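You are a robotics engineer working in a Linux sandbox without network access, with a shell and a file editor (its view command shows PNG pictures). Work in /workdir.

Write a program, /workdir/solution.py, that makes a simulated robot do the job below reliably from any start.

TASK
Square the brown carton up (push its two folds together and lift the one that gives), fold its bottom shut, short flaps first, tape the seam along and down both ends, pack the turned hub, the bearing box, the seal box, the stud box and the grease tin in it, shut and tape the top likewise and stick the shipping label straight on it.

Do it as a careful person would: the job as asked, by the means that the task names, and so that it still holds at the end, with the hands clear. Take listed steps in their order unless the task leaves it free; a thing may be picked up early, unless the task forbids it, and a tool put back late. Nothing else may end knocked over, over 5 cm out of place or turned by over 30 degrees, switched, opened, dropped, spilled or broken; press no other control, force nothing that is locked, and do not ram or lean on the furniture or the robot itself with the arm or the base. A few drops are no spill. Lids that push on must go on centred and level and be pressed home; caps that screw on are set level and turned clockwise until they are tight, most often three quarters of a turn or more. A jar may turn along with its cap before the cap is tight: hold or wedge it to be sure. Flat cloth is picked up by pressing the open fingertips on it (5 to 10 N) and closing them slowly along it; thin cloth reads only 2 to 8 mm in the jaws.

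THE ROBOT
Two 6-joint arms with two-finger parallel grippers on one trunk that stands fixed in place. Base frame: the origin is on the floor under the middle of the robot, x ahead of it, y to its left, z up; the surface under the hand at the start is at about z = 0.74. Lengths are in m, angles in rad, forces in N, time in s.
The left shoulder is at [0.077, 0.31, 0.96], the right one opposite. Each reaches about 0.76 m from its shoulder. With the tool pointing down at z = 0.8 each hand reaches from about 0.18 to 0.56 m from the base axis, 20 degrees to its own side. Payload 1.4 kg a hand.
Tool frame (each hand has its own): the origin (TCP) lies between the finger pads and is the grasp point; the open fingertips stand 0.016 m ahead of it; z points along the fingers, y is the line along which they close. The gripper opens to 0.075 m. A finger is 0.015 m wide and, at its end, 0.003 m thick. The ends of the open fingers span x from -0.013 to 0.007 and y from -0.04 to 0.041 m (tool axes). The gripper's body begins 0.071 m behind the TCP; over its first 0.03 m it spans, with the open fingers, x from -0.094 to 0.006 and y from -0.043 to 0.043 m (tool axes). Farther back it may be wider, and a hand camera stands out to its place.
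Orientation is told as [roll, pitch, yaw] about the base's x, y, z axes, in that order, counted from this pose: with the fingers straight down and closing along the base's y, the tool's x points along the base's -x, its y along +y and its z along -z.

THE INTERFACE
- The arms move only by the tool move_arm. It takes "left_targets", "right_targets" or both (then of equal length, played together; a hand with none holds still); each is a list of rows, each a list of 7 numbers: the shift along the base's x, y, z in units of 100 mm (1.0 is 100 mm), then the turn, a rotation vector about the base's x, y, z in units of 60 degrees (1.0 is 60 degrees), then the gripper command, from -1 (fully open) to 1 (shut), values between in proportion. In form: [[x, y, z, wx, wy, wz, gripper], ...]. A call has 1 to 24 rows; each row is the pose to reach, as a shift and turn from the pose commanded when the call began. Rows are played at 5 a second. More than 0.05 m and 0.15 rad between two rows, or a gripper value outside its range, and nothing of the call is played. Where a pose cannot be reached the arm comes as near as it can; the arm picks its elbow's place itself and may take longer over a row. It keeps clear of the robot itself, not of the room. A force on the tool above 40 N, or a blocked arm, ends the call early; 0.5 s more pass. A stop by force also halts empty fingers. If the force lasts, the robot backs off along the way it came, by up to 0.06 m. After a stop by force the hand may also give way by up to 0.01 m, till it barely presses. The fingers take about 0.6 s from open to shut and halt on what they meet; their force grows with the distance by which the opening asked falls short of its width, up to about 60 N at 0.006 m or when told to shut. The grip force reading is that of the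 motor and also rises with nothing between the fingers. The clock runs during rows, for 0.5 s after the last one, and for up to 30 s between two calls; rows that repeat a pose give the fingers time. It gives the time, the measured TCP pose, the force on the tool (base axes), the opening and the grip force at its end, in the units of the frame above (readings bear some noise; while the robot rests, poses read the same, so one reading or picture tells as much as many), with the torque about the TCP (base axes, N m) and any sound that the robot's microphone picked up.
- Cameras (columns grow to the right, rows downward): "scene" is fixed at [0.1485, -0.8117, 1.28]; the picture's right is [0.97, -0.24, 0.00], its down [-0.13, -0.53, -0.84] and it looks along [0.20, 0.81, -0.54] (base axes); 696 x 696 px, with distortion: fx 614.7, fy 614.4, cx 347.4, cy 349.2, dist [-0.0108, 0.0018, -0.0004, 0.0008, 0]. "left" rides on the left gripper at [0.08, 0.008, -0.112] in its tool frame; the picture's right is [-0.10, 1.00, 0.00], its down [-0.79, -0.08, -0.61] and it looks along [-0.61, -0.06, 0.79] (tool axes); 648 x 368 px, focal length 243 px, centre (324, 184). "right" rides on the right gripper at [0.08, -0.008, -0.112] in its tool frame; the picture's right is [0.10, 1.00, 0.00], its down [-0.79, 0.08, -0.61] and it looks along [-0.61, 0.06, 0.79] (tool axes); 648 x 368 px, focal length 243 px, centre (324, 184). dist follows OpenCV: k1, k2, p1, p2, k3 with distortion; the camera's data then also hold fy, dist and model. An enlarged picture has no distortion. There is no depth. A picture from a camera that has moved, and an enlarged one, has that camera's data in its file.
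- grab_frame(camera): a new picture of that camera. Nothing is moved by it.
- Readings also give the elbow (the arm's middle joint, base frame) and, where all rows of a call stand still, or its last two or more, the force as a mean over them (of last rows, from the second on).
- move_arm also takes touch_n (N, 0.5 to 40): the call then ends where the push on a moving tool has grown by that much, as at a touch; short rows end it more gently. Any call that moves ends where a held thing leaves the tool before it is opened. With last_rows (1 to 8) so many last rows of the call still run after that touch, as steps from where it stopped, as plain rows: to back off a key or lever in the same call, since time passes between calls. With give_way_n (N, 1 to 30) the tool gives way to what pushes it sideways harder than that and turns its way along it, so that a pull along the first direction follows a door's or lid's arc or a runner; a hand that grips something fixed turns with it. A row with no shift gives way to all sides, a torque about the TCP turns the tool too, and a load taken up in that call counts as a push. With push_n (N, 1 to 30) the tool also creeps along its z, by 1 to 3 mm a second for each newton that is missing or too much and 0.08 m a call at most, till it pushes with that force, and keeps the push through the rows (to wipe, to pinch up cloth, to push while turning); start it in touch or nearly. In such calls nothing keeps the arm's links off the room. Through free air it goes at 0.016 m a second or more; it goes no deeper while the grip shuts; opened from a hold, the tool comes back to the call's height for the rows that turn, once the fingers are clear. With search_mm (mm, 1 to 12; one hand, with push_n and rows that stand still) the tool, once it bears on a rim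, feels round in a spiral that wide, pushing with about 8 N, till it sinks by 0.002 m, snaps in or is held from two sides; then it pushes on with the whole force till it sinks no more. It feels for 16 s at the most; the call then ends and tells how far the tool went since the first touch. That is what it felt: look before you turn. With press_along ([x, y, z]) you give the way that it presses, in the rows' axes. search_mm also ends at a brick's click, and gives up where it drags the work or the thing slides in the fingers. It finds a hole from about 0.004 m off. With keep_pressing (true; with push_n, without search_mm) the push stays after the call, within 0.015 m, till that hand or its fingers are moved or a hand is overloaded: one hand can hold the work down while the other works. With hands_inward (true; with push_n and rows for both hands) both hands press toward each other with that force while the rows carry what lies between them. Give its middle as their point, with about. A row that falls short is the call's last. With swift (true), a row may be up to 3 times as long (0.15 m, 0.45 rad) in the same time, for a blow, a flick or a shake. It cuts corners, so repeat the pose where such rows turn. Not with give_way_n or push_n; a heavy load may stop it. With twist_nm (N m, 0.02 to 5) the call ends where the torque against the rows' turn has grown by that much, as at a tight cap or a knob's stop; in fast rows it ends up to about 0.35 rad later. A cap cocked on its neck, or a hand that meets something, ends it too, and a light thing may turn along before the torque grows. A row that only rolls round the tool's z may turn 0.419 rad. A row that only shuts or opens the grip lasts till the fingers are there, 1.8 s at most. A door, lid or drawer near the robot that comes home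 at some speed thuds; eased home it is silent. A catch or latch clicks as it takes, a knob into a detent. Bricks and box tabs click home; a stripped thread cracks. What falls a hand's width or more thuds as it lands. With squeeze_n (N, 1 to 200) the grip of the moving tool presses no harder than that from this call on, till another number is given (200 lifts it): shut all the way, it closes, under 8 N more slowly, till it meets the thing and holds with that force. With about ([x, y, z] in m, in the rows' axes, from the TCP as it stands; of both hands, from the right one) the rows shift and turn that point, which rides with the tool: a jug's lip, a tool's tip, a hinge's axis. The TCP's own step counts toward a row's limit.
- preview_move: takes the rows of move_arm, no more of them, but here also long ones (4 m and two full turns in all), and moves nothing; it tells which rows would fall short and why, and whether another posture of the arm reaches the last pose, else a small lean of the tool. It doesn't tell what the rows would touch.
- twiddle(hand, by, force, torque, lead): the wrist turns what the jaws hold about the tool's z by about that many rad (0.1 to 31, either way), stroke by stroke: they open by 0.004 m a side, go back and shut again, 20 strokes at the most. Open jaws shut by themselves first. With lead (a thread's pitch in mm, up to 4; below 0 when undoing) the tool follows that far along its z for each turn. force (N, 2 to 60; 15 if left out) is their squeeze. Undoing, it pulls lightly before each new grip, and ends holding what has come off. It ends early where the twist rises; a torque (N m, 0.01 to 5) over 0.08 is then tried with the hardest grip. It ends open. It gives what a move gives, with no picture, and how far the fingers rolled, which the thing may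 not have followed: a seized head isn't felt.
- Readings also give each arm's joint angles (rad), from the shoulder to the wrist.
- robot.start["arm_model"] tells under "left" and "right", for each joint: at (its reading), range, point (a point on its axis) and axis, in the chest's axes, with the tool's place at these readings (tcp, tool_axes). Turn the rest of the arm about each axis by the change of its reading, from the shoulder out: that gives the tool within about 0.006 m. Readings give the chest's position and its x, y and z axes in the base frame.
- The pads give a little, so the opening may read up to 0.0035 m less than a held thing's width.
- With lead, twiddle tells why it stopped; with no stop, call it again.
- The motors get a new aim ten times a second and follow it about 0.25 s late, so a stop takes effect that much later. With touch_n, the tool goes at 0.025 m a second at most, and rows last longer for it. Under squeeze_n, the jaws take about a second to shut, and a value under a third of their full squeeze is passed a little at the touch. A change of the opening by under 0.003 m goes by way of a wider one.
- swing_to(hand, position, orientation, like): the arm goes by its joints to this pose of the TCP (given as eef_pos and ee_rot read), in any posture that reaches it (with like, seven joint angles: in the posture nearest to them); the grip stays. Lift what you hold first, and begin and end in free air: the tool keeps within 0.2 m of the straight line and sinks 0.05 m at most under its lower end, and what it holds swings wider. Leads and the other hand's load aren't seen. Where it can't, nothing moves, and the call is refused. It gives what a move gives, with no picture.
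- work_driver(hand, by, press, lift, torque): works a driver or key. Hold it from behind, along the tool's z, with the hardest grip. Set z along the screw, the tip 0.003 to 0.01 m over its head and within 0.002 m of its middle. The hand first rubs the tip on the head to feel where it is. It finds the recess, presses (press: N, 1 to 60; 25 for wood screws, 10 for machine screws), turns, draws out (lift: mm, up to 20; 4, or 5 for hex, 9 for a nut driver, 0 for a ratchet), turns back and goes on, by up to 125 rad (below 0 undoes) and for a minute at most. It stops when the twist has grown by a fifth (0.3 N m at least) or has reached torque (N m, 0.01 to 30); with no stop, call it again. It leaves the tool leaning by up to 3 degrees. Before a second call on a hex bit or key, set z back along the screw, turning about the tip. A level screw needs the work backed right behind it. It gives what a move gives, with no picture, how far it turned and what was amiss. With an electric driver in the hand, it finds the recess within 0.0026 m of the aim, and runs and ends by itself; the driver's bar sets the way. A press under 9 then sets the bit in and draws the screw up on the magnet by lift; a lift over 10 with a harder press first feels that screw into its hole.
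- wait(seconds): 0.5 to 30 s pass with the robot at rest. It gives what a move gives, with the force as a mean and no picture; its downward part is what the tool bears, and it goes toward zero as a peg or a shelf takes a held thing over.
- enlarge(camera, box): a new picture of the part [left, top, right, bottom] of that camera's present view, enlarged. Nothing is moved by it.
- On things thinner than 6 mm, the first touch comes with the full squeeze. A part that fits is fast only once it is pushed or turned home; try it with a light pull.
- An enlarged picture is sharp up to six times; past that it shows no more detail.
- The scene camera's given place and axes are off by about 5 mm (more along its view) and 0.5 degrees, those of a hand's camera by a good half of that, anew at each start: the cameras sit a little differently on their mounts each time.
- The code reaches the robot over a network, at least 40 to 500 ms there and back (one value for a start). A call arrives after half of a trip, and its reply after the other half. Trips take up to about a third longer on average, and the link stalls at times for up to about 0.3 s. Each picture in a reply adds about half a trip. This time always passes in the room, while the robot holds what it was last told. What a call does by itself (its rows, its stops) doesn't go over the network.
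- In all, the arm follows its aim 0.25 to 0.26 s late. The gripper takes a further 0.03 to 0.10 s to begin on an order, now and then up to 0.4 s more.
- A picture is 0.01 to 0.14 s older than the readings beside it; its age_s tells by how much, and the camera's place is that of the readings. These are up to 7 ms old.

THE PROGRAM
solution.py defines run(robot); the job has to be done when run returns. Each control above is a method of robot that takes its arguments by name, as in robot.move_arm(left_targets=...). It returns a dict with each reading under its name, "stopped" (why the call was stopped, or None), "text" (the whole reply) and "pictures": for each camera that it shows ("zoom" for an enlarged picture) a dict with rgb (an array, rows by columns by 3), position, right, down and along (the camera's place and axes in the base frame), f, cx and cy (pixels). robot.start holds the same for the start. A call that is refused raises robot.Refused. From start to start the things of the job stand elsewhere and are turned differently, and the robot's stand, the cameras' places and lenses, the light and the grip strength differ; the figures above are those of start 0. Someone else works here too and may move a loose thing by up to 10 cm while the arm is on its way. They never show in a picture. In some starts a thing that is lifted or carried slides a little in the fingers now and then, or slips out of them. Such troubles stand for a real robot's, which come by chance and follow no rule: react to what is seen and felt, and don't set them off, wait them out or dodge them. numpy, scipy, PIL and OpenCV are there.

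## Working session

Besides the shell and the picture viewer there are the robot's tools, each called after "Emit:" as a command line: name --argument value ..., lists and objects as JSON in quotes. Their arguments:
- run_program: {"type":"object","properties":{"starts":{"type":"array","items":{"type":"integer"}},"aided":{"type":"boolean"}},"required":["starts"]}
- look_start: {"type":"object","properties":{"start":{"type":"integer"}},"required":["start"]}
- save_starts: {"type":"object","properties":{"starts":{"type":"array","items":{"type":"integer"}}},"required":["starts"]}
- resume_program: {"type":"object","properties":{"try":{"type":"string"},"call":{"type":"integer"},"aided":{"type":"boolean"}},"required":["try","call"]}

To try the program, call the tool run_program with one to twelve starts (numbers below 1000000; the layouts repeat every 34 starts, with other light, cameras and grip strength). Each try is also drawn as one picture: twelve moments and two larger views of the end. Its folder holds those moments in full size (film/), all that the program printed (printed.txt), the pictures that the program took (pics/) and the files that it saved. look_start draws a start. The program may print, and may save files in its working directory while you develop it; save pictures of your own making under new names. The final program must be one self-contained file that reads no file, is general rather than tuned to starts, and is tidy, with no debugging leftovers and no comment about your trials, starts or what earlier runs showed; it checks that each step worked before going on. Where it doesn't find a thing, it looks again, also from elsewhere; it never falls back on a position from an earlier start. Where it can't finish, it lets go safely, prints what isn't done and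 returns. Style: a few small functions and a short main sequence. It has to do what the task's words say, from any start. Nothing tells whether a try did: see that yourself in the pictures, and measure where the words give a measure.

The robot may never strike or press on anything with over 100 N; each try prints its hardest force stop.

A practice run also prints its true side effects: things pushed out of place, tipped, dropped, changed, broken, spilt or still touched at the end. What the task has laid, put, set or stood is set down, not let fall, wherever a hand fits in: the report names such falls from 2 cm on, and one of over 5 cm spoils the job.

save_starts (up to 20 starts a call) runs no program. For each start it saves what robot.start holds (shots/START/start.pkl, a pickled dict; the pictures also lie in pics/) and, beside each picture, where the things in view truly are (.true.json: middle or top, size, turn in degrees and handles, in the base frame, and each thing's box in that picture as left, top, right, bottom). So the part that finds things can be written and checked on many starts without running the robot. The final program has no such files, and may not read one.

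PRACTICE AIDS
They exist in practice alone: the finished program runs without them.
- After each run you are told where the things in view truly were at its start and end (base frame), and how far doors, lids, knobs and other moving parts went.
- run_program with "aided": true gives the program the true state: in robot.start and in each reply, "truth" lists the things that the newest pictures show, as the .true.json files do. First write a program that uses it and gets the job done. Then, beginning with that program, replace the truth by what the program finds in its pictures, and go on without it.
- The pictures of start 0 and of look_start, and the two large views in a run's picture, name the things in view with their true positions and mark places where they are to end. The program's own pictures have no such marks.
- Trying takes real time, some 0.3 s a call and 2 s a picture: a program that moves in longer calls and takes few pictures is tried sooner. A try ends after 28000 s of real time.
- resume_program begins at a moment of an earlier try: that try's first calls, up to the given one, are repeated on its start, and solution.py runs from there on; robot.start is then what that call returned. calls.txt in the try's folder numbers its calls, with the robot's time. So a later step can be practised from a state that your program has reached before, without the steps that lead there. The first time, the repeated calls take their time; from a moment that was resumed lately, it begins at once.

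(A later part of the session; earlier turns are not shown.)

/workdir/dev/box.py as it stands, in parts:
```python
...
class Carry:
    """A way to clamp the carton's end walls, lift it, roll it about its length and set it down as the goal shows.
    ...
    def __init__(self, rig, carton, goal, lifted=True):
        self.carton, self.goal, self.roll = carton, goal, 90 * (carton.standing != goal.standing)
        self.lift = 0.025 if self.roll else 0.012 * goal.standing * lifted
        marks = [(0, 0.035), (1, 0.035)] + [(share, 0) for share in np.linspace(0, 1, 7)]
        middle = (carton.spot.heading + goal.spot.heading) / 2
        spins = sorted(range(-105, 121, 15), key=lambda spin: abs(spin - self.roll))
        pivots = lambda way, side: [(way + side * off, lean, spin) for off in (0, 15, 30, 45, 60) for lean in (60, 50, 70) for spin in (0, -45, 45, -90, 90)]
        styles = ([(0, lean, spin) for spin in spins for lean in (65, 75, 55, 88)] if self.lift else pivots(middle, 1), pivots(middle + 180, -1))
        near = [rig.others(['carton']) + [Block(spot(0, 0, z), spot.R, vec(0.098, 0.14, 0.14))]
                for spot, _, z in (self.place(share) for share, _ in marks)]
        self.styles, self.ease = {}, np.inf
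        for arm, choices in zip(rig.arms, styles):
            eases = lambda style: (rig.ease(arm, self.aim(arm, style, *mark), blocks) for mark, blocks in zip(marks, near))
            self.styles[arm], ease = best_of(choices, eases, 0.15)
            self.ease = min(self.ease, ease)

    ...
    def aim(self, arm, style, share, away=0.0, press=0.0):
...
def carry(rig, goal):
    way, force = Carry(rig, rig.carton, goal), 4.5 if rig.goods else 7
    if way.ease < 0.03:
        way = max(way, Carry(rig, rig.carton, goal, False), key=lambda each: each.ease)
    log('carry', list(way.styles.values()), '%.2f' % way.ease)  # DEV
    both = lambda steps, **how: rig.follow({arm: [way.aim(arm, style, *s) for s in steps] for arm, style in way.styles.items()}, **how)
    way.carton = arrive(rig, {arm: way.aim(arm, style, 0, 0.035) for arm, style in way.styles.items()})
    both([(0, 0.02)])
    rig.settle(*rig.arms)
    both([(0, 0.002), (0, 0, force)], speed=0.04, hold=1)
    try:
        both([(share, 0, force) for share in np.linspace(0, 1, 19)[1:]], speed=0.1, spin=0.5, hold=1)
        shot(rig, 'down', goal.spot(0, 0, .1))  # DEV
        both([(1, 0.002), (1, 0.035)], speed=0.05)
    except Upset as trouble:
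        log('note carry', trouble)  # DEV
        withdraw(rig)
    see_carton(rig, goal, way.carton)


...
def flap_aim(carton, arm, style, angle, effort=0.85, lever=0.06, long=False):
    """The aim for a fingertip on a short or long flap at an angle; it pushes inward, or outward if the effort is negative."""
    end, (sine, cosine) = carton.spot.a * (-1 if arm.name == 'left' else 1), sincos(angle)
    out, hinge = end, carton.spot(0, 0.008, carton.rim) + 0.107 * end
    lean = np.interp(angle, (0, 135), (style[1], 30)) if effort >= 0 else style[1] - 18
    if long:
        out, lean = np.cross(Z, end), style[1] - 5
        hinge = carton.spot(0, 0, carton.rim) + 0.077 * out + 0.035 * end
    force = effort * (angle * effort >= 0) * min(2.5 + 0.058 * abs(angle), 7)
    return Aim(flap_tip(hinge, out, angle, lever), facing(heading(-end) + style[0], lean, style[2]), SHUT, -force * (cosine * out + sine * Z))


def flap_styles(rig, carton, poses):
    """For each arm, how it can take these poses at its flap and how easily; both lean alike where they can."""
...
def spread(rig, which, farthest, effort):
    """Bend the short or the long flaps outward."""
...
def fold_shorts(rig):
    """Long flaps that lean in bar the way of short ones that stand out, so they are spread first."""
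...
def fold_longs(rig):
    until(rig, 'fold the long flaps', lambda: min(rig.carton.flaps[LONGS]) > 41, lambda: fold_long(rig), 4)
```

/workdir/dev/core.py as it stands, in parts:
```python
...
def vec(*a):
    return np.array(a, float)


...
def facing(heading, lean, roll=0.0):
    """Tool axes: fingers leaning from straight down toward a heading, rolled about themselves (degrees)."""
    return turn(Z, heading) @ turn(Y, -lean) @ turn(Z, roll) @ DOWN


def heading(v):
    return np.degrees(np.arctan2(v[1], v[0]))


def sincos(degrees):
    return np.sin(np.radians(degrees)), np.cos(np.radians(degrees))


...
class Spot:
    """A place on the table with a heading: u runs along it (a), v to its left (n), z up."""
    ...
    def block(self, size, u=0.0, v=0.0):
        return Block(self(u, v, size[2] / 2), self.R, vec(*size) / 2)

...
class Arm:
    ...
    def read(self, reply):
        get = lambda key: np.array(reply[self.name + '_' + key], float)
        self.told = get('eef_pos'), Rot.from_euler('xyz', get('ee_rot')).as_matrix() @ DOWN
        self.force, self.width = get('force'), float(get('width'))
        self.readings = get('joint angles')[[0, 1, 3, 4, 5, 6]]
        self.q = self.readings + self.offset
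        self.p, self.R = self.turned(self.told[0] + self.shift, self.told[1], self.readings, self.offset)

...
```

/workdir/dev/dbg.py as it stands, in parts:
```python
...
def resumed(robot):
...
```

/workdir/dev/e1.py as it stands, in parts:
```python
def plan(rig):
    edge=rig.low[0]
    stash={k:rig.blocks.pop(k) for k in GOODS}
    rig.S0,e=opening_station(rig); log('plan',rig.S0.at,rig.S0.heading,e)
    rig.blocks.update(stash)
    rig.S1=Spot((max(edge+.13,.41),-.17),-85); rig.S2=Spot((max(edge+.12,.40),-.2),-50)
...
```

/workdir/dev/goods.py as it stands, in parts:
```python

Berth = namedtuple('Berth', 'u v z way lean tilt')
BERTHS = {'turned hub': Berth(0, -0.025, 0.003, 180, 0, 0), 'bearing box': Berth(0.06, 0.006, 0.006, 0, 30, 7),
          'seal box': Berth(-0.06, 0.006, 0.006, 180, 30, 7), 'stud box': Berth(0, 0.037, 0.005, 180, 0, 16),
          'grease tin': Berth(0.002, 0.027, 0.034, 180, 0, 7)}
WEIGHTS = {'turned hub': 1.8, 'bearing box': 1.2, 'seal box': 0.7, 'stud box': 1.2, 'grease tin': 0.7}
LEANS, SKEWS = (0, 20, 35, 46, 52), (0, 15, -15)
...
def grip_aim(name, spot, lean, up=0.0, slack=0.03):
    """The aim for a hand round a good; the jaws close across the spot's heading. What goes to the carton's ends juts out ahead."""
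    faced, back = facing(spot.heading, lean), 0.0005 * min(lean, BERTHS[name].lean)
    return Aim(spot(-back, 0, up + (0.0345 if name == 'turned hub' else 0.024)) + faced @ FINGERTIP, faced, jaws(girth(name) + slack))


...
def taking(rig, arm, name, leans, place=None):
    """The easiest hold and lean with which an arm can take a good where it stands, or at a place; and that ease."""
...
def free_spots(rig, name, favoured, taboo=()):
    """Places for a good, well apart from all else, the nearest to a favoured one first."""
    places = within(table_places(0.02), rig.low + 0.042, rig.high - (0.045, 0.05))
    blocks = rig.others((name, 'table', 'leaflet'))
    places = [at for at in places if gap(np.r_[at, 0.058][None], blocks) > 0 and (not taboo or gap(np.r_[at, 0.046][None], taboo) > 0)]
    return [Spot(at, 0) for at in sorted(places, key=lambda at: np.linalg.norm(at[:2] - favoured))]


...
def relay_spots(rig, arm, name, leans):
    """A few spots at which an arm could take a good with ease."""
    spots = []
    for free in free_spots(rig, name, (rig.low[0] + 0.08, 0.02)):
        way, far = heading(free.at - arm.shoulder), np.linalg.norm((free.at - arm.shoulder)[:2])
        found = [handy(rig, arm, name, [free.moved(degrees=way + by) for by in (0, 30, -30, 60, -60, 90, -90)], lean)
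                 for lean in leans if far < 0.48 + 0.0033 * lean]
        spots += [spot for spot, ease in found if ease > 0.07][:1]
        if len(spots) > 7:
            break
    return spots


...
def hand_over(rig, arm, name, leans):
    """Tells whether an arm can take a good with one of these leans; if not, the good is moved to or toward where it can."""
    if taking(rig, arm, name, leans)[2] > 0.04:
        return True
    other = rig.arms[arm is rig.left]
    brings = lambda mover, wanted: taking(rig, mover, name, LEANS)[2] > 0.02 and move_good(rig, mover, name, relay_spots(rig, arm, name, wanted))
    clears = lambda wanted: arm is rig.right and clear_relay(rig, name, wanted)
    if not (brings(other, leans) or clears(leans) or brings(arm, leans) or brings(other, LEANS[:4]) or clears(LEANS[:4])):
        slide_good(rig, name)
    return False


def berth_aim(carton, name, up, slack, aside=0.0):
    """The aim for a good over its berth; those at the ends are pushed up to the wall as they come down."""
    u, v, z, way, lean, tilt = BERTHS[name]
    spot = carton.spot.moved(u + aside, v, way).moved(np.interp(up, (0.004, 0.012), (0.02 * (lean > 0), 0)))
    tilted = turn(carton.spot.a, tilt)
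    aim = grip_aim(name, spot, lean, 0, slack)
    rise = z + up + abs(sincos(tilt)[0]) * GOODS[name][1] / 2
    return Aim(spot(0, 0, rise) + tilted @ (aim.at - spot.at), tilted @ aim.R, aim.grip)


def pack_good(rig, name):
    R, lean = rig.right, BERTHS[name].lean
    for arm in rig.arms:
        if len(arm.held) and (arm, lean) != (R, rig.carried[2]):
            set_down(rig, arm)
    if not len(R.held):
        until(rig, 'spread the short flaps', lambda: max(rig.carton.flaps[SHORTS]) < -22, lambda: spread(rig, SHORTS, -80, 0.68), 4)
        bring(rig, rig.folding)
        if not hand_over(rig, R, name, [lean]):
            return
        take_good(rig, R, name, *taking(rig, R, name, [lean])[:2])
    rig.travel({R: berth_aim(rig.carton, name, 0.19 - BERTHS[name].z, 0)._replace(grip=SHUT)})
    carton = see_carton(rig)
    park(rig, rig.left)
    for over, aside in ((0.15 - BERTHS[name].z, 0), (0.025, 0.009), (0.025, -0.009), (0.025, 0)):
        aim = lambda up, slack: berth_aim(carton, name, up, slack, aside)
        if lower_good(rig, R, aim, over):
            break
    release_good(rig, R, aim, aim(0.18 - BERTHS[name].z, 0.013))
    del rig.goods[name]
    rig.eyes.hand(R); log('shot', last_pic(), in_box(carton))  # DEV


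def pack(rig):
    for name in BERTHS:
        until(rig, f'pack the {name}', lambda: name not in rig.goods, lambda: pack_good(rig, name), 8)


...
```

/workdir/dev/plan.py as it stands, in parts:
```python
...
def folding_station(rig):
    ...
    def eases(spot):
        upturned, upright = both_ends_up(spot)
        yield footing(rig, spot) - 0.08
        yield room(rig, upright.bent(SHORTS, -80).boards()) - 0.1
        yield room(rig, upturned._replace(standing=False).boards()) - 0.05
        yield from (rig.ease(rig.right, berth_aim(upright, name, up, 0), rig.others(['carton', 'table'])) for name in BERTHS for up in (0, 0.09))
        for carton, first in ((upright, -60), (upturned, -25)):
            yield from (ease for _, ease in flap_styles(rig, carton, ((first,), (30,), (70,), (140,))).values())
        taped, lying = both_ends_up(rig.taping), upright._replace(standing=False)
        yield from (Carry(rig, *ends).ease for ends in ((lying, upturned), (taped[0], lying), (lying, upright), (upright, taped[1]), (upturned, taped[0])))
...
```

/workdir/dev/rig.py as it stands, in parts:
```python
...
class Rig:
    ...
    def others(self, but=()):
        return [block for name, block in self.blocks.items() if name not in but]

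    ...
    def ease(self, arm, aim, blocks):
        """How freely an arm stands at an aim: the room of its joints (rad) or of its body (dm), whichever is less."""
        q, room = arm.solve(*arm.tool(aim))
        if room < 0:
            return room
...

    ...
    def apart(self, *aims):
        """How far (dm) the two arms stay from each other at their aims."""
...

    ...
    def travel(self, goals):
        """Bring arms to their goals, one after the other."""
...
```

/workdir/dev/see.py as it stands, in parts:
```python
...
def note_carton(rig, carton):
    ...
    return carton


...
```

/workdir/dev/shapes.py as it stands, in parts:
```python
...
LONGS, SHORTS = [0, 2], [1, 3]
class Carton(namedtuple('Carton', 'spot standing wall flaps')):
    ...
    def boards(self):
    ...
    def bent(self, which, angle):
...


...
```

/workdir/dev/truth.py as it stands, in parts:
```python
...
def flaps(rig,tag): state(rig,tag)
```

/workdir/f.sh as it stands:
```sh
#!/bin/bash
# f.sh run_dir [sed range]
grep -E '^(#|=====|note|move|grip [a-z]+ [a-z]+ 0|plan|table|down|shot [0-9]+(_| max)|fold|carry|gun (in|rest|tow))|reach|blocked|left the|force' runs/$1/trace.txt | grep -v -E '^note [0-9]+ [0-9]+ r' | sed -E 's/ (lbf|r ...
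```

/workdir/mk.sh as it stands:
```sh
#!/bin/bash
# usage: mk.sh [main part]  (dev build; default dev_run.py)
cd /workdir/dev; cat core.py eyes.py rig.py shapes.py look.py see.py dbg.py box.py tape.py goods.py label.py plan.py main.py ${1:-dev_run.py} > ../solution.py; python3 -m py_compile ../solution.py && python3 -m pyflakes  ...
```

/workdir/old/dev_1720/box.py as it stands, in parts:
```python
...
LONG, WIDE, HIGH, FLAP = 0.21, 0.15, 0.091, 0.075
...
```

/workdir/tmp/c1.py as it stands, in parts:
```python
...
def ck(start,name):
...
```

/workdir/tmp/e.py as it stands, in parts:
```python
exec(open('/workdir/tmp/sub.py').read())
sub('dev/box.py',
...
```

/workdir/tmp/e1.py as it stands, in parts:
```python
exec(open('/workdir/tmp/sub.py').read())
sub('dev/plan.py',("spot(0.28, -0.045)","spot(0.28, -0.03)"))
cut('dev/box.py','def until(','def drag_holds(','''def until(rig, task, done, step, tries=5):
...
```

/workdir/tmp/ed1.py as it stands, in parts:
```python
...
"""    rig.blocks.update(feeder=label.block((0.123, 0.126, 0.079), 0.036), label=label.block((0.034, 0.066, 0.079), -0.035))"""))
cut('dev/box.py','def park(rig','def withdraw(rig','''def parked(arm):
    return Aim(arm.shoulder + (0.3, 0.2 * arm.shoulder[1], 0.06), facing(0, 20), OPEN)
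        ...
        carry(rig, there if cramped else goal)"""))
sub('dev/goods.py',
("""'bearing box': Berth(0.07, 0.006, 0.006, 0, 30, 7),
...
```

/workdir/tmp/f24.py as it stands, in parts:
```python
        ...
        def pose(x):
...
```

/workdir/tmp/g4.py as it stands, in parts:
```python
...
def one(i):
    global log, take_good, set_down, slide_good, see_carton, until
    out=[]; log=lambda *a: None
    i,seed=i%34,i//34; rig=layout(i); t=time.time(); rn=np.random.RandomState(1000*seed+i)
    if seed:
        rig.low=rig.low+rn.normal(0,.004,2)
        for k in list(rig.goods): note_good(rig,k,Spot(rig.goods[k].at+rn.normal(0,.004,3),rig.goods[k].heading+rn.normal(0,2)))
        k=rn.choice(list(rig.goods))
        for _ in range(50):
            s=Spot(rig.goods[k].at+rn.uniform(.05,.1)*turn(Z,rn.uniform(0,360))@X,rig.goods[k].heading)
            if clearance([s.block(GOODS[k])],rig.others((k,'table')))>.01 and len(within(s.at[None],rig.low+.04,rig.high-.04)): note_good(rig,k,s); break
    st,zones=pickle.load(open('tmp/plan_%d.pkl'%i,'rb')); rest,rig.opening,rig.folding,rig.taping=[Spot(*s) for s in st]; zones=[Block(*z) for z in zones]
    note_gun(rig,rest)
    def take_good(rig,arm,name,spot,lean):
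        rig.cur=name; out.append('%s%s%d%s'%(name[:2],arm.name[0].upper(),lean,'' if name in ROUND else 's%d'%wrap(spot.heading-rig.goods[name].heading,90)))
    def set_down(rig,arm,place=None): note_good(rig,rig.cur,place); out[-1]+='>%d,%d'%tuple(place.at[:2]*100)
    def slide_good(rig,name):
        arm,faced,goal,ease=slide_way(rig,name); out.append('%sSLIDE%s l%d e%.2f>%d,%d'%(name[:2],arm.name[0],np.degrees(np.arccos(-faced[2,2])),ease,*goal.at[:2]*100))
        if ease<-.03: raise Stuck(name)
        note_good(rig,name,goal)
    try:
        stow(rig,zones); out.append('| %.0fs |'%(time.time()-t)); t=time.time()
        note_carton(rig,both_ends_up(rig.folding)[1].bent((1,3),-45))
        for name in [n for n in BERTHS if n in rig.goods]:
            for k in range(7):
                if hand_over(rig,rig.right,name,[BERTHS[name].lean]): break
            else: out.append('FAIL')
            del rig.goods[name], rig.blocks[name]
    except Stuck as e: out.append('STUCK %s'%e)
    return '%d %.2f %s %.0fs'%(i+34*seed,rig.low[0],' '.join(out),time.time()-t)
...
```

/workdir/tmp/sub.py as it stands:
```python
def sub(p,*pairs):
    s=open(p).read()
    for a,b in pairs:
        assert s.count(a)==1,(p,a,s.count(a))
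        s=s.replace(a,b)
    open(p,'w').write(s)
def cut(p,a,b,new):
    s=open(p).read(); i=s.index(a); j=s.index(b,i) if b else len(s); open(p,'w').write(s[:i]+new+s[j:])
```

```bash
cd /workdir; python3 - <<'E'
exec(open('/workdir/tmp/sub.py').read())
sub('dev/goods.py',("""Berth = namedtuple('Berth', 'u v z way lean tilt')
BERTHS = {'turned hub': Berth(0, -0.025, 0.003, 180, 0, 0), 'bearing box': Berth(0.06, 0.006, 0.006, 0, 30, 7),
          'seal box': Berth(-0.06, 0.006, 0.006, 180, 30, 7), 'stud box': Berth(0, 0.037, 0.005, 180, 0, 16),
          'grease tin': Berth(0.002, 0.027, 0.034, 180, 0, 7)}
""","""Berth = namedtuple('Berth', 'u v z way leans tilt')
BERTHS = {'turned hub': Berth(0, -0.025, 0.003, 180, (0, 12), 0), 'bearing box': Berth(0.06, 0.006, 0.006, 0, (30,), 7),
          'seal box': Berth(-0.06, 0.006, 0.006, 180, (30,), 7), 'stud box': Berth(0, 0.037, 0.005, 180, (0, 11), 16),
          'grease tin': Berth(0.002, 0.027, 0.034, 180, (0, 16), 7)}
"""),("min(lean, BERTHS[name].lean)","min(lean, BERTHS[name].leans[0])"),
("""def berth_aim(carton, name, up, slack, aside=0.0):""","""def berth_aim(carton, name, lean, up, slack, aside=0.0):"""),
("u, v, z, way, lean, tilt = BERTHS[name]","u, v, z, way, leans, tilt = BERTHS[name]"),("(0.02 * (lean > 0), 0)","(0.02 * (leans[0] > 0), 0)"),
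("""    R, lean = rig.right, BERTHS[name].lean
    for arm in rig.arms:
        if len(arm.held) and (arm, lean) != (R, rig.carried[2]):
""","""    R, leans = rig.right, BERTHS[name].leans
    for arm in rig.arms:
        if len(arm.held) and not (arm is R and rig.carried[0] == name and rig.carried[2] in leans):
"""),("if not hand_over(rig, R, name, [lean]):","if not hand_over(rig, R, name, leans):"),
("""        take_good(rig, R, name, *taking(rig, R, name, [lean])[:2])
    rig.travel({R: berth_aim(rig.carton, name, 0.19""","""        take_good(rig, R, name, *taking(rig, R, name, leans)[:2])
    lean = rig.carried[2]
    rig.travel({R: berth_aim(rig.carton, name, lean, 0.19"""),
("berth_aim(carton, name, up, slack, aside)\n","berth_aim(carton, name, lean, up, slack, aside)\n"),
("""    for free in free_spots(rig, name, (rig.low[0] + 0.08, 0.02)):
""","""    for free in free_spots(rig, name, (rig.low[0] + 0.08, 0.02), [rig.goods[name].block((0.001, 0.001, 0.01))]):
"""),
("brings(other, LEANS[:4]) or clears(LEANS[:4])","clears(LEANS[:4]) or brings(other, LEANS[:4])"),
("lambda: pack_good(rig, name), 8)","lambda: pack_good(rig, name), 12)"))
sub('dev/plan.py',("""        yield from (rig.ease(rig.right, berth_aim(upright, name, up, 0), rig.others(['carton', 'table'])) for name in BERTHS for up in (0, 0.09))
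""","""        yield from (rig.ease(rig.right, berth_aim(upright, name, lean, up, 0), rig.others(['carton', 'table']))
                    for name, berth in BERTHS.items() for lean in berth.leans for up in (0, 0.09))
"""))
s=open('tmp/g4.py').read().replace("[BERTHS[name].lean]): break","BERTHS[name].leans): out.append('(%d)'%taking(rig,rig.right,name,BERTHS[name].leans)[1]); break").replace("bent((1,3),-45)","bent((1,3),-50)")
open('tmp/g4.py','w').write(s)
E
OMP_NUM_THREADS=1 python3 tmp/g4.py $(seq 0 135) > tmp/g4.out; grep -c . tmp/g4.out;  grep -E "STUCK|FAIL" tmp/g4.out | cut -c1-300; head -34 tmp/g4.out | cut -d'|' -f3 | cut -c1-150 | nl -v0; ./mk.sh
```

```text
136
     0	 tuL0>29,14 (0) (30) (30) stL0s0>27,4 (0) grL0>27,4 (0) 1s
     1	 (0) (30) (30) stL0s0>27,4 (0) grL0>27,4 (0) 0s
     2	 stL0s0>51,34 tuL35>41,6 (12) beL0s0>43,8 (30) seL0s0>43,8 (30) stL0s0>41,6 (11) grL0>43,6 (16) 2s
     3	 tuL0>39,6 (12) beL0s0>39,8 (30) seL35s0>39,6 (30) stL20s0>37,6 (11) grL0>39,6 (16) 1s
     4	 (0) (30) (30) stL0s0>35,2 (0) grL35>35,2 (0) 1s
     5	 (0) beL0s0>39,8 (30) seL0s0>39,8 (30) stL20s0>37,6 (11) grL0>37,6 (16) 1s
     6	 seL0s0>51,8 tuL0>39,6 (12) beL0s0>39,8 (30) seL0s0>39,8 (30) stL0s0>39,8 (11) grL0>37,6 (16) 2s
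     7	 tuL0>31,6 (0) (30) (30) stL0s0>35,6 (0) grL0>35,6 (0) 1s
     8	 tuL0>39,6 (12) (30) seL20s0>37,6 (30) stL0s0>39,8 (11) grL0>37,6 (16) 1s
     9	 tuL0>27,4 (0) (30) seL0s0>41,8 (30) stL0s0>27,4 (0) (0) 1s
    10	 (0) beL0s0>39,8 (30) seL35s0>39,6 (30) stL0s0>39,8 (11) grL0>37,6 (16) 1s
    11	 tuL52>27,-33 (0) (30) (30) stL35s0>29,6 (0) grL0>27,4 (0) 1s
    12	 beL0s0>51,28 tuL0>35,6 (0) beL0s0>34,6 (30) (30) stL0s0>35,6 (0) grL0>35,6 (0) 1s
    13	 tuL52>27,-33 (0) (30) seL0s0>27,20 (30) (11) grL0>27,4 (0) 1s
    14	 tuL0>27,4 (0) (30) (30) stL20s0>27,6 (0) grL0>27,4 (0) 1s
    15	 tuL0>39,6 (12) beL0s0>39,8 (30) seL0s0>39,8 (30) stL0s0>39,8 (11) grL0>37,6 (16) 1s
    16	 (0) stL0s0>37,30 beL20s0>34,8 (30) seL20s0>27,6 (30) stL0s0>27,4 (0) grL0>27,4 (0) 2s
    17	 stL0s0>41,30 tuL52>41,6 (12) beL0s0>43,8 (30) seL0s0>43,8 (30) stL0s0>41,6 (11) grL0>43,6 (16) 2s
    18	 grL0>53,24 tuL0>39,6 (12) beL0s0>39,8 (30) seL0s0>39,8 (30) stL20s-15>37,6 (11) grL0>37,6 (16) 2s
    19	 tuL52>55,-15 (0) (30) (30) (0) grL0>29,4 (0) 1s
    20	 tuL35>39,4 (12) (30) seL0s0>39,6 (30) stL0s0>37,4 (0) grL0>39,4 (16) 1s
    21	 tuL0>27,2 (0) beL0s0>27,2 (30) (30) stL0s0>29,2 (0) grL0>29,2 (0) 1s
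    22	 seL20s0>57,20 tuL0>39,2 (0) (30) seL20s0>37,2 (30) stL0s0>39,2 (0) grL46>39,2 (0) 1s
    23	 beL0s0>31,26 tuL0>35,6 (0) beL0s0>34,6 (30) (30) stL0s0>35,6 (0) grL0>35,6 (0) 1s
    24	 seL0s0>43,28 tuL0>39,2 (0) (30) seL0s0>39,2 (30) stL20s0>39,2 (0) grL0>39,2 (0) 1s
    25	 tuL0>34,6 (0) beL35s0>34,6 (30) (30) stL0s0>34,6 (0) grL0>34,6 (0) 1s
    26	 beL0s0>35,34 tuL0>35,6 (0) beL0s0>34,6 (30) seL0s0>34,6 (30) stL35s0>34,6 (0) grL0>35,6 (0) 2s
    27	 seL0s0>47,24 tuL0>35,6 (0) (30) seL0s0>34,6 (30) stL0s0>35,6 (0) (16) 1s
    28	 grL0>51,24 tuL20>39,6 (12) beL0s0>39,8 (30) seL0s0>39,8 (30) stL0s0>39,8 (11) grL0>37,6 (16) 2s
    29	 beL20s0>31,20 tuL0>34,6 (0) (30) seL0s0>34,6 (30) stL20s0>35,8 (11) grL0>35,6 (0) 1s
    30	 beL0s0>37,18 tuL0>34,6 (0) (30) seL0s0>34,6 (30) stL0s0>34,6 (0) grL0>34,6 (0) 1s
    31	 beL0s0>47,34 tuL0>37,6 (12) beL0s0>37,8 (30) seL0s0>37,8 (30) stL0s0>39,8 (11) grL0>37,6 (16) 2s
    32	 tuL20>39,8 (0) (30) seL0s0>34,6 (30) stL0s0>34,6 (0) grL0>34,6 (0) 1s
    33	 tuL0>34,6 (0) (30) (30) stL0s0>34,6 (0) grL0>34,6 (0) 1s
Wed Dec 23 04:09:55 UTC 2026
```

```bash
cd /workdir; cat > dev/e.py <<'E'


def run(robot):
    rig, _ = resumed(robot)
    spread(rig, SHORTS, -80, 0.68)
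    spread(rig, LONGS, -45, 0.85)
    fold_shorts(rig)
    fold_longs(rig)
E
./mk.sh e.py
```

```text
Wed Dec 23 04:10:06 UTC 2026
```

Emit:
resume_program --try "068_start269" --call 410 --aided true

```text
start 269: the program crashed; ended at 991 s after 91 calls; force stops 0; side effects: kit carton right top is still touched; picture: runs/070_start269/film.png
truly, at the start (base frame, m): brown carton middle [0.421, -0.127, 0.742], turned -75.0 degrees; turned hub middle [0.629, -0.131, 0.755], turned 160.0 degrees; brown carton inside top [0.383, -0.137, 0.818], turned -75.0 degrees; bearing box middle [0.367, 0.075, 0.75], turned 17.0 degrees; seal box middle [0.372, 0.24, 0.751], turned -57.0 degrees; stud box middle [0.472, 0.111, 0.754], turned -169.0 degrees; grease tin middle [0.461, 0.258, 0.753], turned -8.0 degrees; shipping label middle [0.609, 0.15, 0.815], turned -95.0 degrees; brown carton front bottom flap middle [0.34, -0.149, 0.742], turned to 0.0 degrees (shut 90.0, open 0.0); brown carton left bottom flap middle [0.336, -0.118, 0.748], turned to 0.0 degrees (shut 90.0, open 0.0); brown carton back bottom flap middle [0.378, -0.294, 0.751], turned to 0.0 degrees (shut 90.0, open 0.0); brown carton left wall middle [0.413, -0.098, 0.748], turned to 2.0 degrees (shut 90.0, open 0.0); brown carton back wall middle [0.459, -0.272, 0.751], turned to 178.0 degrees (shut 90.0, open 0.0); brown carton right bottom flap middle [0.389, -0.322, 0.744], turned to -0.0 degrees (shut 90.0, open 0.0); brown carton right wall middle [0.467, -0.302, 0.744], turned to 2.0 degrees (shut 90.0, open 0.0); brown carton left top flap middle [0.491, -0.078, 0.748], turned to 0.0 degrees (shut 90.0, open 0.0)
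truly, at the end (base frame, m): brown carton middle [0.526, -0.17, 0.788], turned -65.0 degrees; turned hub middle [0.385, 0.338, 0.755], turned -169.0 degrees; seal box middle [0.372, 0.24, 0.751], turned -57.0 degrees; grease tin middle [0.461, 0.258, 0.753], turned -8.0 degrees; brown carton right top flap middle [0.513, -0.323, 0.86], turned to -37.4 degrees (shut 90.0, open 0.0); brown carton left top flap middle [0.395, -0.076, 0.837], turned to -78.1 degrees (shut 90.0, open 0.0); brown carton right wall middle [0.503, -0.303, 0.788], turned to 87.5 degrees (shut 90.0, open 0.0); brown carton left wall middle [0.413, -0.109, 0.788], turned to 87.5 degrees (shut 90.0, open 0.0); brown carton right bottom flap middle [0.486, -0.269, 0.746], turned to 89.7 degrees (shut 90.0, open 0.0); brown carton back top flap middle [0.388, -0.242, 0.871], turned to -1.3 degrees (shut 90.0, open 0.0); brown carton front top flap middle [0.527, -0.17, 0.872], turned to -1.3 degrees (shut 90.0, open 0.0); brown carton left bottom flap middle [0.431, -0.143, 0.746], turned to 89.7 degrees (shut 90.0, open 0.0); brown carton back wall middle [0.39, -0.241, 0.787], turned to 92.5 degrees (shut 90.0, open 0.0); brown carton back bottom flap middle [0.425, -0.225, 0.742], turned to 89.7 degrees (shut 90.0, open 0.0); label feeder middle [0.642, 0.147, 0.777], turned -95.0 degrees; carton leaflet middle [0.859, -0.196, 0.873], turned -105.0 degrees
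truly, parts that move: brown carton front bottom flap turns from 90 (shut) to 0 (open) degrees: 0 at the start, 0 to 90.1 on the way, 89.9 at the end; brown carton left bottom flap turns from 90 (shut) to 0 (open) degrees: 0 at the start, 0 to 89.8 on the way, 89.7 at the end; brown carton back bottom flap turns from 90 (shut) to 0 (open) degrees: 0 at the start, 0 to 90.1 on the way, 89.7 at the end; brown carton left wall turns from 90 (shut) to 0 (open) degrees: 2 at the start, 2 to 87.5 on the way, 87.5 at the end; brown carton back wall turns from 90 (shut) to 0 (open) degrees: 178 at the start, 92.5 to 178 on the way, 92.5 at the end; brown carton right bottom flap turns from 90 (shut) to 0 (open) degrees: -0 at the start, -0 to 89.8 on the way, 89.7 at the end; brown carton right wall turns from 90 (shut) to 0 (open) degrees: 2 at the start, 2 to 87.5 on the way, 87.5 at the end; brown carton left top flap turns from 90 (shut) to 0 (open) degrees: 0 at the start, -130.7 to 1.4 on the way, -78.1 at the end
Traceback (most recent call last):
  File "solution.py", line 2397, in run
    fold_shorts(rig)
    ~~~~~~~~~~~^^^^^
  File "solution.py", line 1634, in fold_shorts
    until(rig, 'fold the short flaps', lambda: min(rig.carton.flaps[SHORTS]) > 79, step)
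    ~~~~~^^^^^^^^^^^^^^^^^^^^^^^^^^^^^^^^^^^^^^^^^^^^^^^^^^^^^^^^^^^^^^^^^^^^^^^^^^^^^^^
  File "solution.py", line 1293, in until
    step()
    ~~~~^^
  File "solution.py", line 1632, in step
    fold_short(rig)
    ~~~~~~~~~~^^^^^
  File "solution.py", line 1559, in fold_short
    bring(rig, rig.folding)
    ~~~~~^^^^^^^^^^^^^^^^^^
  File "solution.py", line 1488, in bring
    until(rig, 'move the carton', lambda: rig.carton.spot.off(station) < 0.03 and abs(rig.carton.wall - 90) < slack[-1], step, 4)
    ~~~~~^^^^^^^^^^^^^^^^^^^^^^^^^^^^^^^^^^^^^^^^^^^^^^^^^^^^^^^^^^^^^^^^^^^^^^^^^^^^^^^^^^^^^^^^^^^^^^^^^^^^^^^^^^^^^^^^^^^^^^^^
  File "solution.py", line 1298, in until
    raise Stuck(f'could not {task}')
<run_path>.Stuck: could not move the carton
```

```bash
cd /workdir; ./f.sh 070_start269
```

```text
fold [((0, 45, -20), 0.06), ((0, 45, 0), 0.06)]
## 463 0.455,-0.170,-74 w93 [-2 -2 -3 -1] err 0,-3,1 lw=88
shot 468 max ltf=-70 lw=88 rtf=-86
## 472 0.452,-0.165,-75 w92 [ -2 -50  -3 -39] err -1,-2,-0 ltf=-39 lw=88 rtf=-49
fold [((-10, 55, 0), 0.06), ((0, 55, 0), 0.06)]
## 477 0.453,-0.165,-75 w92 [ -2 -50  -3 -39] err -2,-2,-0 ltf=-39 lw=88 rtf=-49
shot 485 max ltf=-40 lw=88 rtf=-50
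## 511 0.433,-0.158,-41 w92 [ -3 -49  -5 -40] err 1,0,0 ltf=-39 lw=88 rtf=-49
carry [(0, 55, 0), (92.07717628339117, 50, -45)] 0.13
## 516 0.461,-0.178,-41 w93 [-3  8 -5  4] err -2,3,2 ltf=-118 lw=88 rtf=-25
note move the carton the carton has been moved
## 521 0.444,-0.173,-47 w91 [ -2 -36  -5 -38] err -1,1,1 ltf=-68 lw=88 rtf=-37
carry [(0, 55, 0), (88.98549787829519, 50, -45)] 0.14
## 526 0.466,-0.188,-49 w91 [ -4 -27  10 -35] err -1,2,1 ltf=-124 lw=88 rtf=-30
note move the carton the carton has been moved
## 532 0.454,-0.182,-52 w89 [ -2 -34 -13 -36] err -6,5,3 ltf=-73 lw=88 rtf=-37
carry [(0, 55, 0), (86.57652155909987, 50, -45)] 0.15
## 537 0.473,-0.199,-56 w91 [ -4 -28  17 -49] err -3,1,2 ltf=-125 lw=88 rtf=-30
note move the carton the carton has been moved
## 542 0.464,-0.191,-58 w90 [ -2 -32  -6 -53] err -5,4,3 ltf=-74 lw=88 rtf=-36
carry [(0, 55, 0), (83.39887090004507, 50, -45)] 0.15
## 547 0.462,-0.205,-65 w91 [ -3 -36   8 -35] err -5,2,2 ltf=-131 lw=88 rtf=-38
note move the carton the carton has been moved
## 552 0.459,-0.202,-65 w92 [ -3 -39  -5 -32] err 0,-1,0 ltf=-78 lw=88 rtf=-37
```

```bash
cd /workdir; python3 - <<'E'
exec(open('/workdir/tmp/sub.py').read())
sub('dev/box.py',("""    lean = np.interp(angle, (0, 135), (style[1], 30)) if effort >= 0 else style[1] - 18
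    if long:
        out, lean = np.cross(Z, end), style[1] - 5
        hinge = carton.spot(0, 0, carton.rim) + 0.077 * out + 0.035 * end
""","""    way, lean = heading(-end) + style[0], np.interp(angle, (0, 135), (style[1], 30)) if effort >= 0 else style[1] - 18
    if long:
        out, way, lean = np.cross(Z, end), way - 38, style[1] - 5
        hinge = carton.spot(0, 0, carton.rim) + 0.077 * out + 0.02 * end
"""),("facing(heading(-end) + style[0], lean, style[2])","facing(way, lean, style[2])"),
("""        marks = [(0, 0.035), (1, 0.035)] +""","""        overhang = FLAP * sincos(np.clip(-min(carton.flaps[SHORTS]), 0, 90))[0]
        self.away = 0.035 + overhang * (overhang > 0.015)
        marks = [(0, self.away), (1, self.away)] +"""),
("""vec(0.098, 0.14, 0.14))]
""","""vec(0.098, 0.14, 0.14))]
                + carton._replace(spot=spot).boards()[4::6] * int(overhang > 0.015)
"""),
("way.aim(arm, style, 0, 0.035)","way.aim(arm, style, 0, way.away)"),("(1, 0.002), (1, 0.035)]","(1, 0.002), (1, way.away)]"))
E
cat > tmp/g6.py <<'E'
exec(open('tmp/c1.py').read())
for s in (269,264,240,254,265):
    rig=ck(s,'pack'); c0=rig.carton.bent(SHORTS,-50); out=[]
    note_carton(rig,c0); pose=lambda a,e=-1e-3,l=.06:(a,e,l,True)
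    st=flap_styles(rig,c0,[pose(30),pose(0,-.85),pose(-45,-.85,.052)]); print(s,list(st.values()),[round(rig.apart(*(flap_aim(c0,a,st[a][0],*p) for a in rig.arms)),2) for p in (pose(20,l=.11),pose(30),pose(15),pose(0))])
    for d in ((0,.07,0),(0,-.08,0),(.07,0,0),(-.05,0,0),(0,0,30),(0,0,-25)):
        c=c0._replace(spot=Spot(c0.spot.at+(d[0],d[1],0),c0.spot.heading+d[2])); note_carton(rig,c); t=time.time()
        w=[Carry(rig,c,c0,l) for l in (True,False)]; out.append('%.2f/%.2f'%(w[0].ease,w[1].ease))
    print('   ',*out,[tuple(np.round(x)) for x in w[1].styles.values()])
E
OMP_NUM_THREADS=1 python3 tmp/g6.py
```

```text
269 [((0, 55, 0), 0.06), ((0, 55, 0), 0.06)] [np.float64(0.15), np.float64(0.16), np.float64(0.31), np.float64(0.47)]
    -0.11/0.09 -0.11/-0.07 -0.11/0.09 -0.11/0.09 -0.17/-0.17 -0.12/0.10 [(np.float64(-57.0), np.float64(70.0), np.float64(90.0)), (np.float64(63.0), np.float64(70.0), np.float64(-90.0))]
264 [((0, 55, 0), 0.06), ((0, 55, 0), 0.06)] [np.float64(0.14), np.float64(0.16), np.float64(0.31), np.float64(0.49)]
    -0.11/0.07 -0.14/-0.07 -0.15/0.01 -0.11/0.09 -0.17/-0.17 -0.24/-0.04 [(np.float64(-72.0), np.float64(70.0), np.float64(45.0)), (np.float64(63.0), np.float64(70.0), np.float64(-90.0))]
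240 [((0, 55, 0), 0.06), ((10, 55, 0), 0.06)] [np.float64(0.31), np.float64(0.23), np.float64(0.37), np.float64(0.59)]
    -0.09/0.10 -0.14/-0.08 -0.14/-0.08 -0.11/0.10 -0.17/-0.19 -0.12/0.10 [(np.float64(-58.0), np.float64(70.0), np.float64(90.0)), (np.float64(62.0), np.float64(70.0), np.float64(-90.0))]
254 [((0, 55, 0), 0.06), ((0, 55, 0), 0.06)] [np.float64(0.17), np.float64(0.16), np.float64(0.31), np.float64(0.43)]
    -0.11/0.09 -0.09/0.00 -0.12/-0.04 -0.11/0.09 -0.15/-0.14 -0.23/-0.07 [(np.float64(-67.0), np.float64(70.0), np.float64(-90.0)), (np.float64(53.0), np.float64(70.0), np.float64(-90.0))]
265 [((0, 55, 0), 0.06), ((0, 55, 0), 0.06)] [np.float64(0.23), np.float64(0.16), np.float64(0.31), np.float64(0.43)]
    -0.07/0.10 -0.09/-0.01 -0.10/0.10 -0.11/0.10 -0.15/-0.15 -0.10/0.10 [(np.float64(-67.0), np.float64(70.0), np.float64(90.0)), (np.float64(68.0), np.float64(70.0), np.float64(-90.0))]
```

```bash
cd /workdir; ls; wc -l dev/*.py; cat mk.sh; cat fin.sh; cat dev/e.py; cat tmp/g6.py
```

```text
__pycache__
at.sh
ckpt
dev
f.sh
fin.sh
last.sh
mk.sh
old
pics
runs
s.sh
shots
solution.py
start0
sum.sh
tmp
   386 dev/box.py
   285 dev/core.py
    91 dev/dbg.py
     5 dev/dev_run.py
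     8 dev/e.py
    15 dev/e1.py
    13 dev/e2.py
    55 dev/e3.py
    19 dev/e_cal.py
    14 dev/e_jam.py
    37 dev/e_long.py
    22 dev/e_prev.py
    24 dev/e_short.py
     6 dev/e_sq.py
    17 dev/e_survey.py
     8 dev/exp1.py
   243 dev/eyes.py
    11 dev/final_run.py
   263 dev/goods.py
    19 dev/ik.py
    96 dev/label.py
   162 dev/look.py
    46 dev/main.py
    91 dev/plan.py
   220 dev/rig.py
   151 dev/see.py
   103 dev/shapes.py
    74 dev/st.py
   256 dev/tape.py
    50 dev/truth.py
    18 dev/util.py
  2808 total
#!/bin/bash
# usage: mk.sh [main part]  (dev build; default dev_run.py)
cd /workdir/dev; cat core.py eyes.py rig.py shapes.py look.py see.py dbg.py box.py tape.py goods.py label.py plan.py main.py ${1:-dev_run.py} > ../solution.py; python3 -m py_compile ../solution.py && python3 -m pyflakes ../solution.py 2>/dev/null | grep undefined; date
#!/bin/bash
# final build
cd /workdir/dev; cat core.py eyes.py rig.py shapes.py look.py see.py box.py tape.py goods.py label.py plan.py main.py final_run.py | grep -v '# DEV$' > ../solution.py; python3 -m py_compile ../solution.py; python3 -m pyflakes ../solution.py; wc ../solution.py; date


def run(robot):
    rig, _ = resumed(robot)
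    spread(rig, SHORTS, -80, 0.68)
    spread(rig, LONGS, -45, 0.85)
    fold_shorts(rig)
    fold_longs(rig)
exec(open('tmp/c1.py').read())
for s in (269,264,240,254,265):
    rig=ck(s,'pack'); c0=rig.carton.bent(SHORTS,-50); out=[]
    note_carton(rig,c0); pose=lambda a,e=-1e-3,l=.06:(a,e,l,True)
    st=flap_styles(rig,c0,[pose(30),pose(0,-.85),pose(-45,-.85,.052)]); print(s,list(st.values()),[round(rig.apart(*(flap_aim(c0,a,st[a][0],*p) for a in rig.arms)),2) for p in (pose(20,l=.11),pose(30),pose(15),pose(0))])
    for d in ((0,.07,0),(0,-.08,0),(.07,0,0),(-.05,0,0),(0,0,30),(0,0,-25)):
        c=c0._replace(spot=Spot(c0.spot.at+(d[0],d[1],0),c0.spot.heading+d[2])); note_carton(rig,c); t=time.time()
        w=[Carry(rig,c,c0,l) for l in (True,False)]; out.append('%.2f/%.2f'%(w[0].ease,w[1].ease))
    print('   ',*out,[tuple(np.round(x)) for x in w[1].styles.values()])
```

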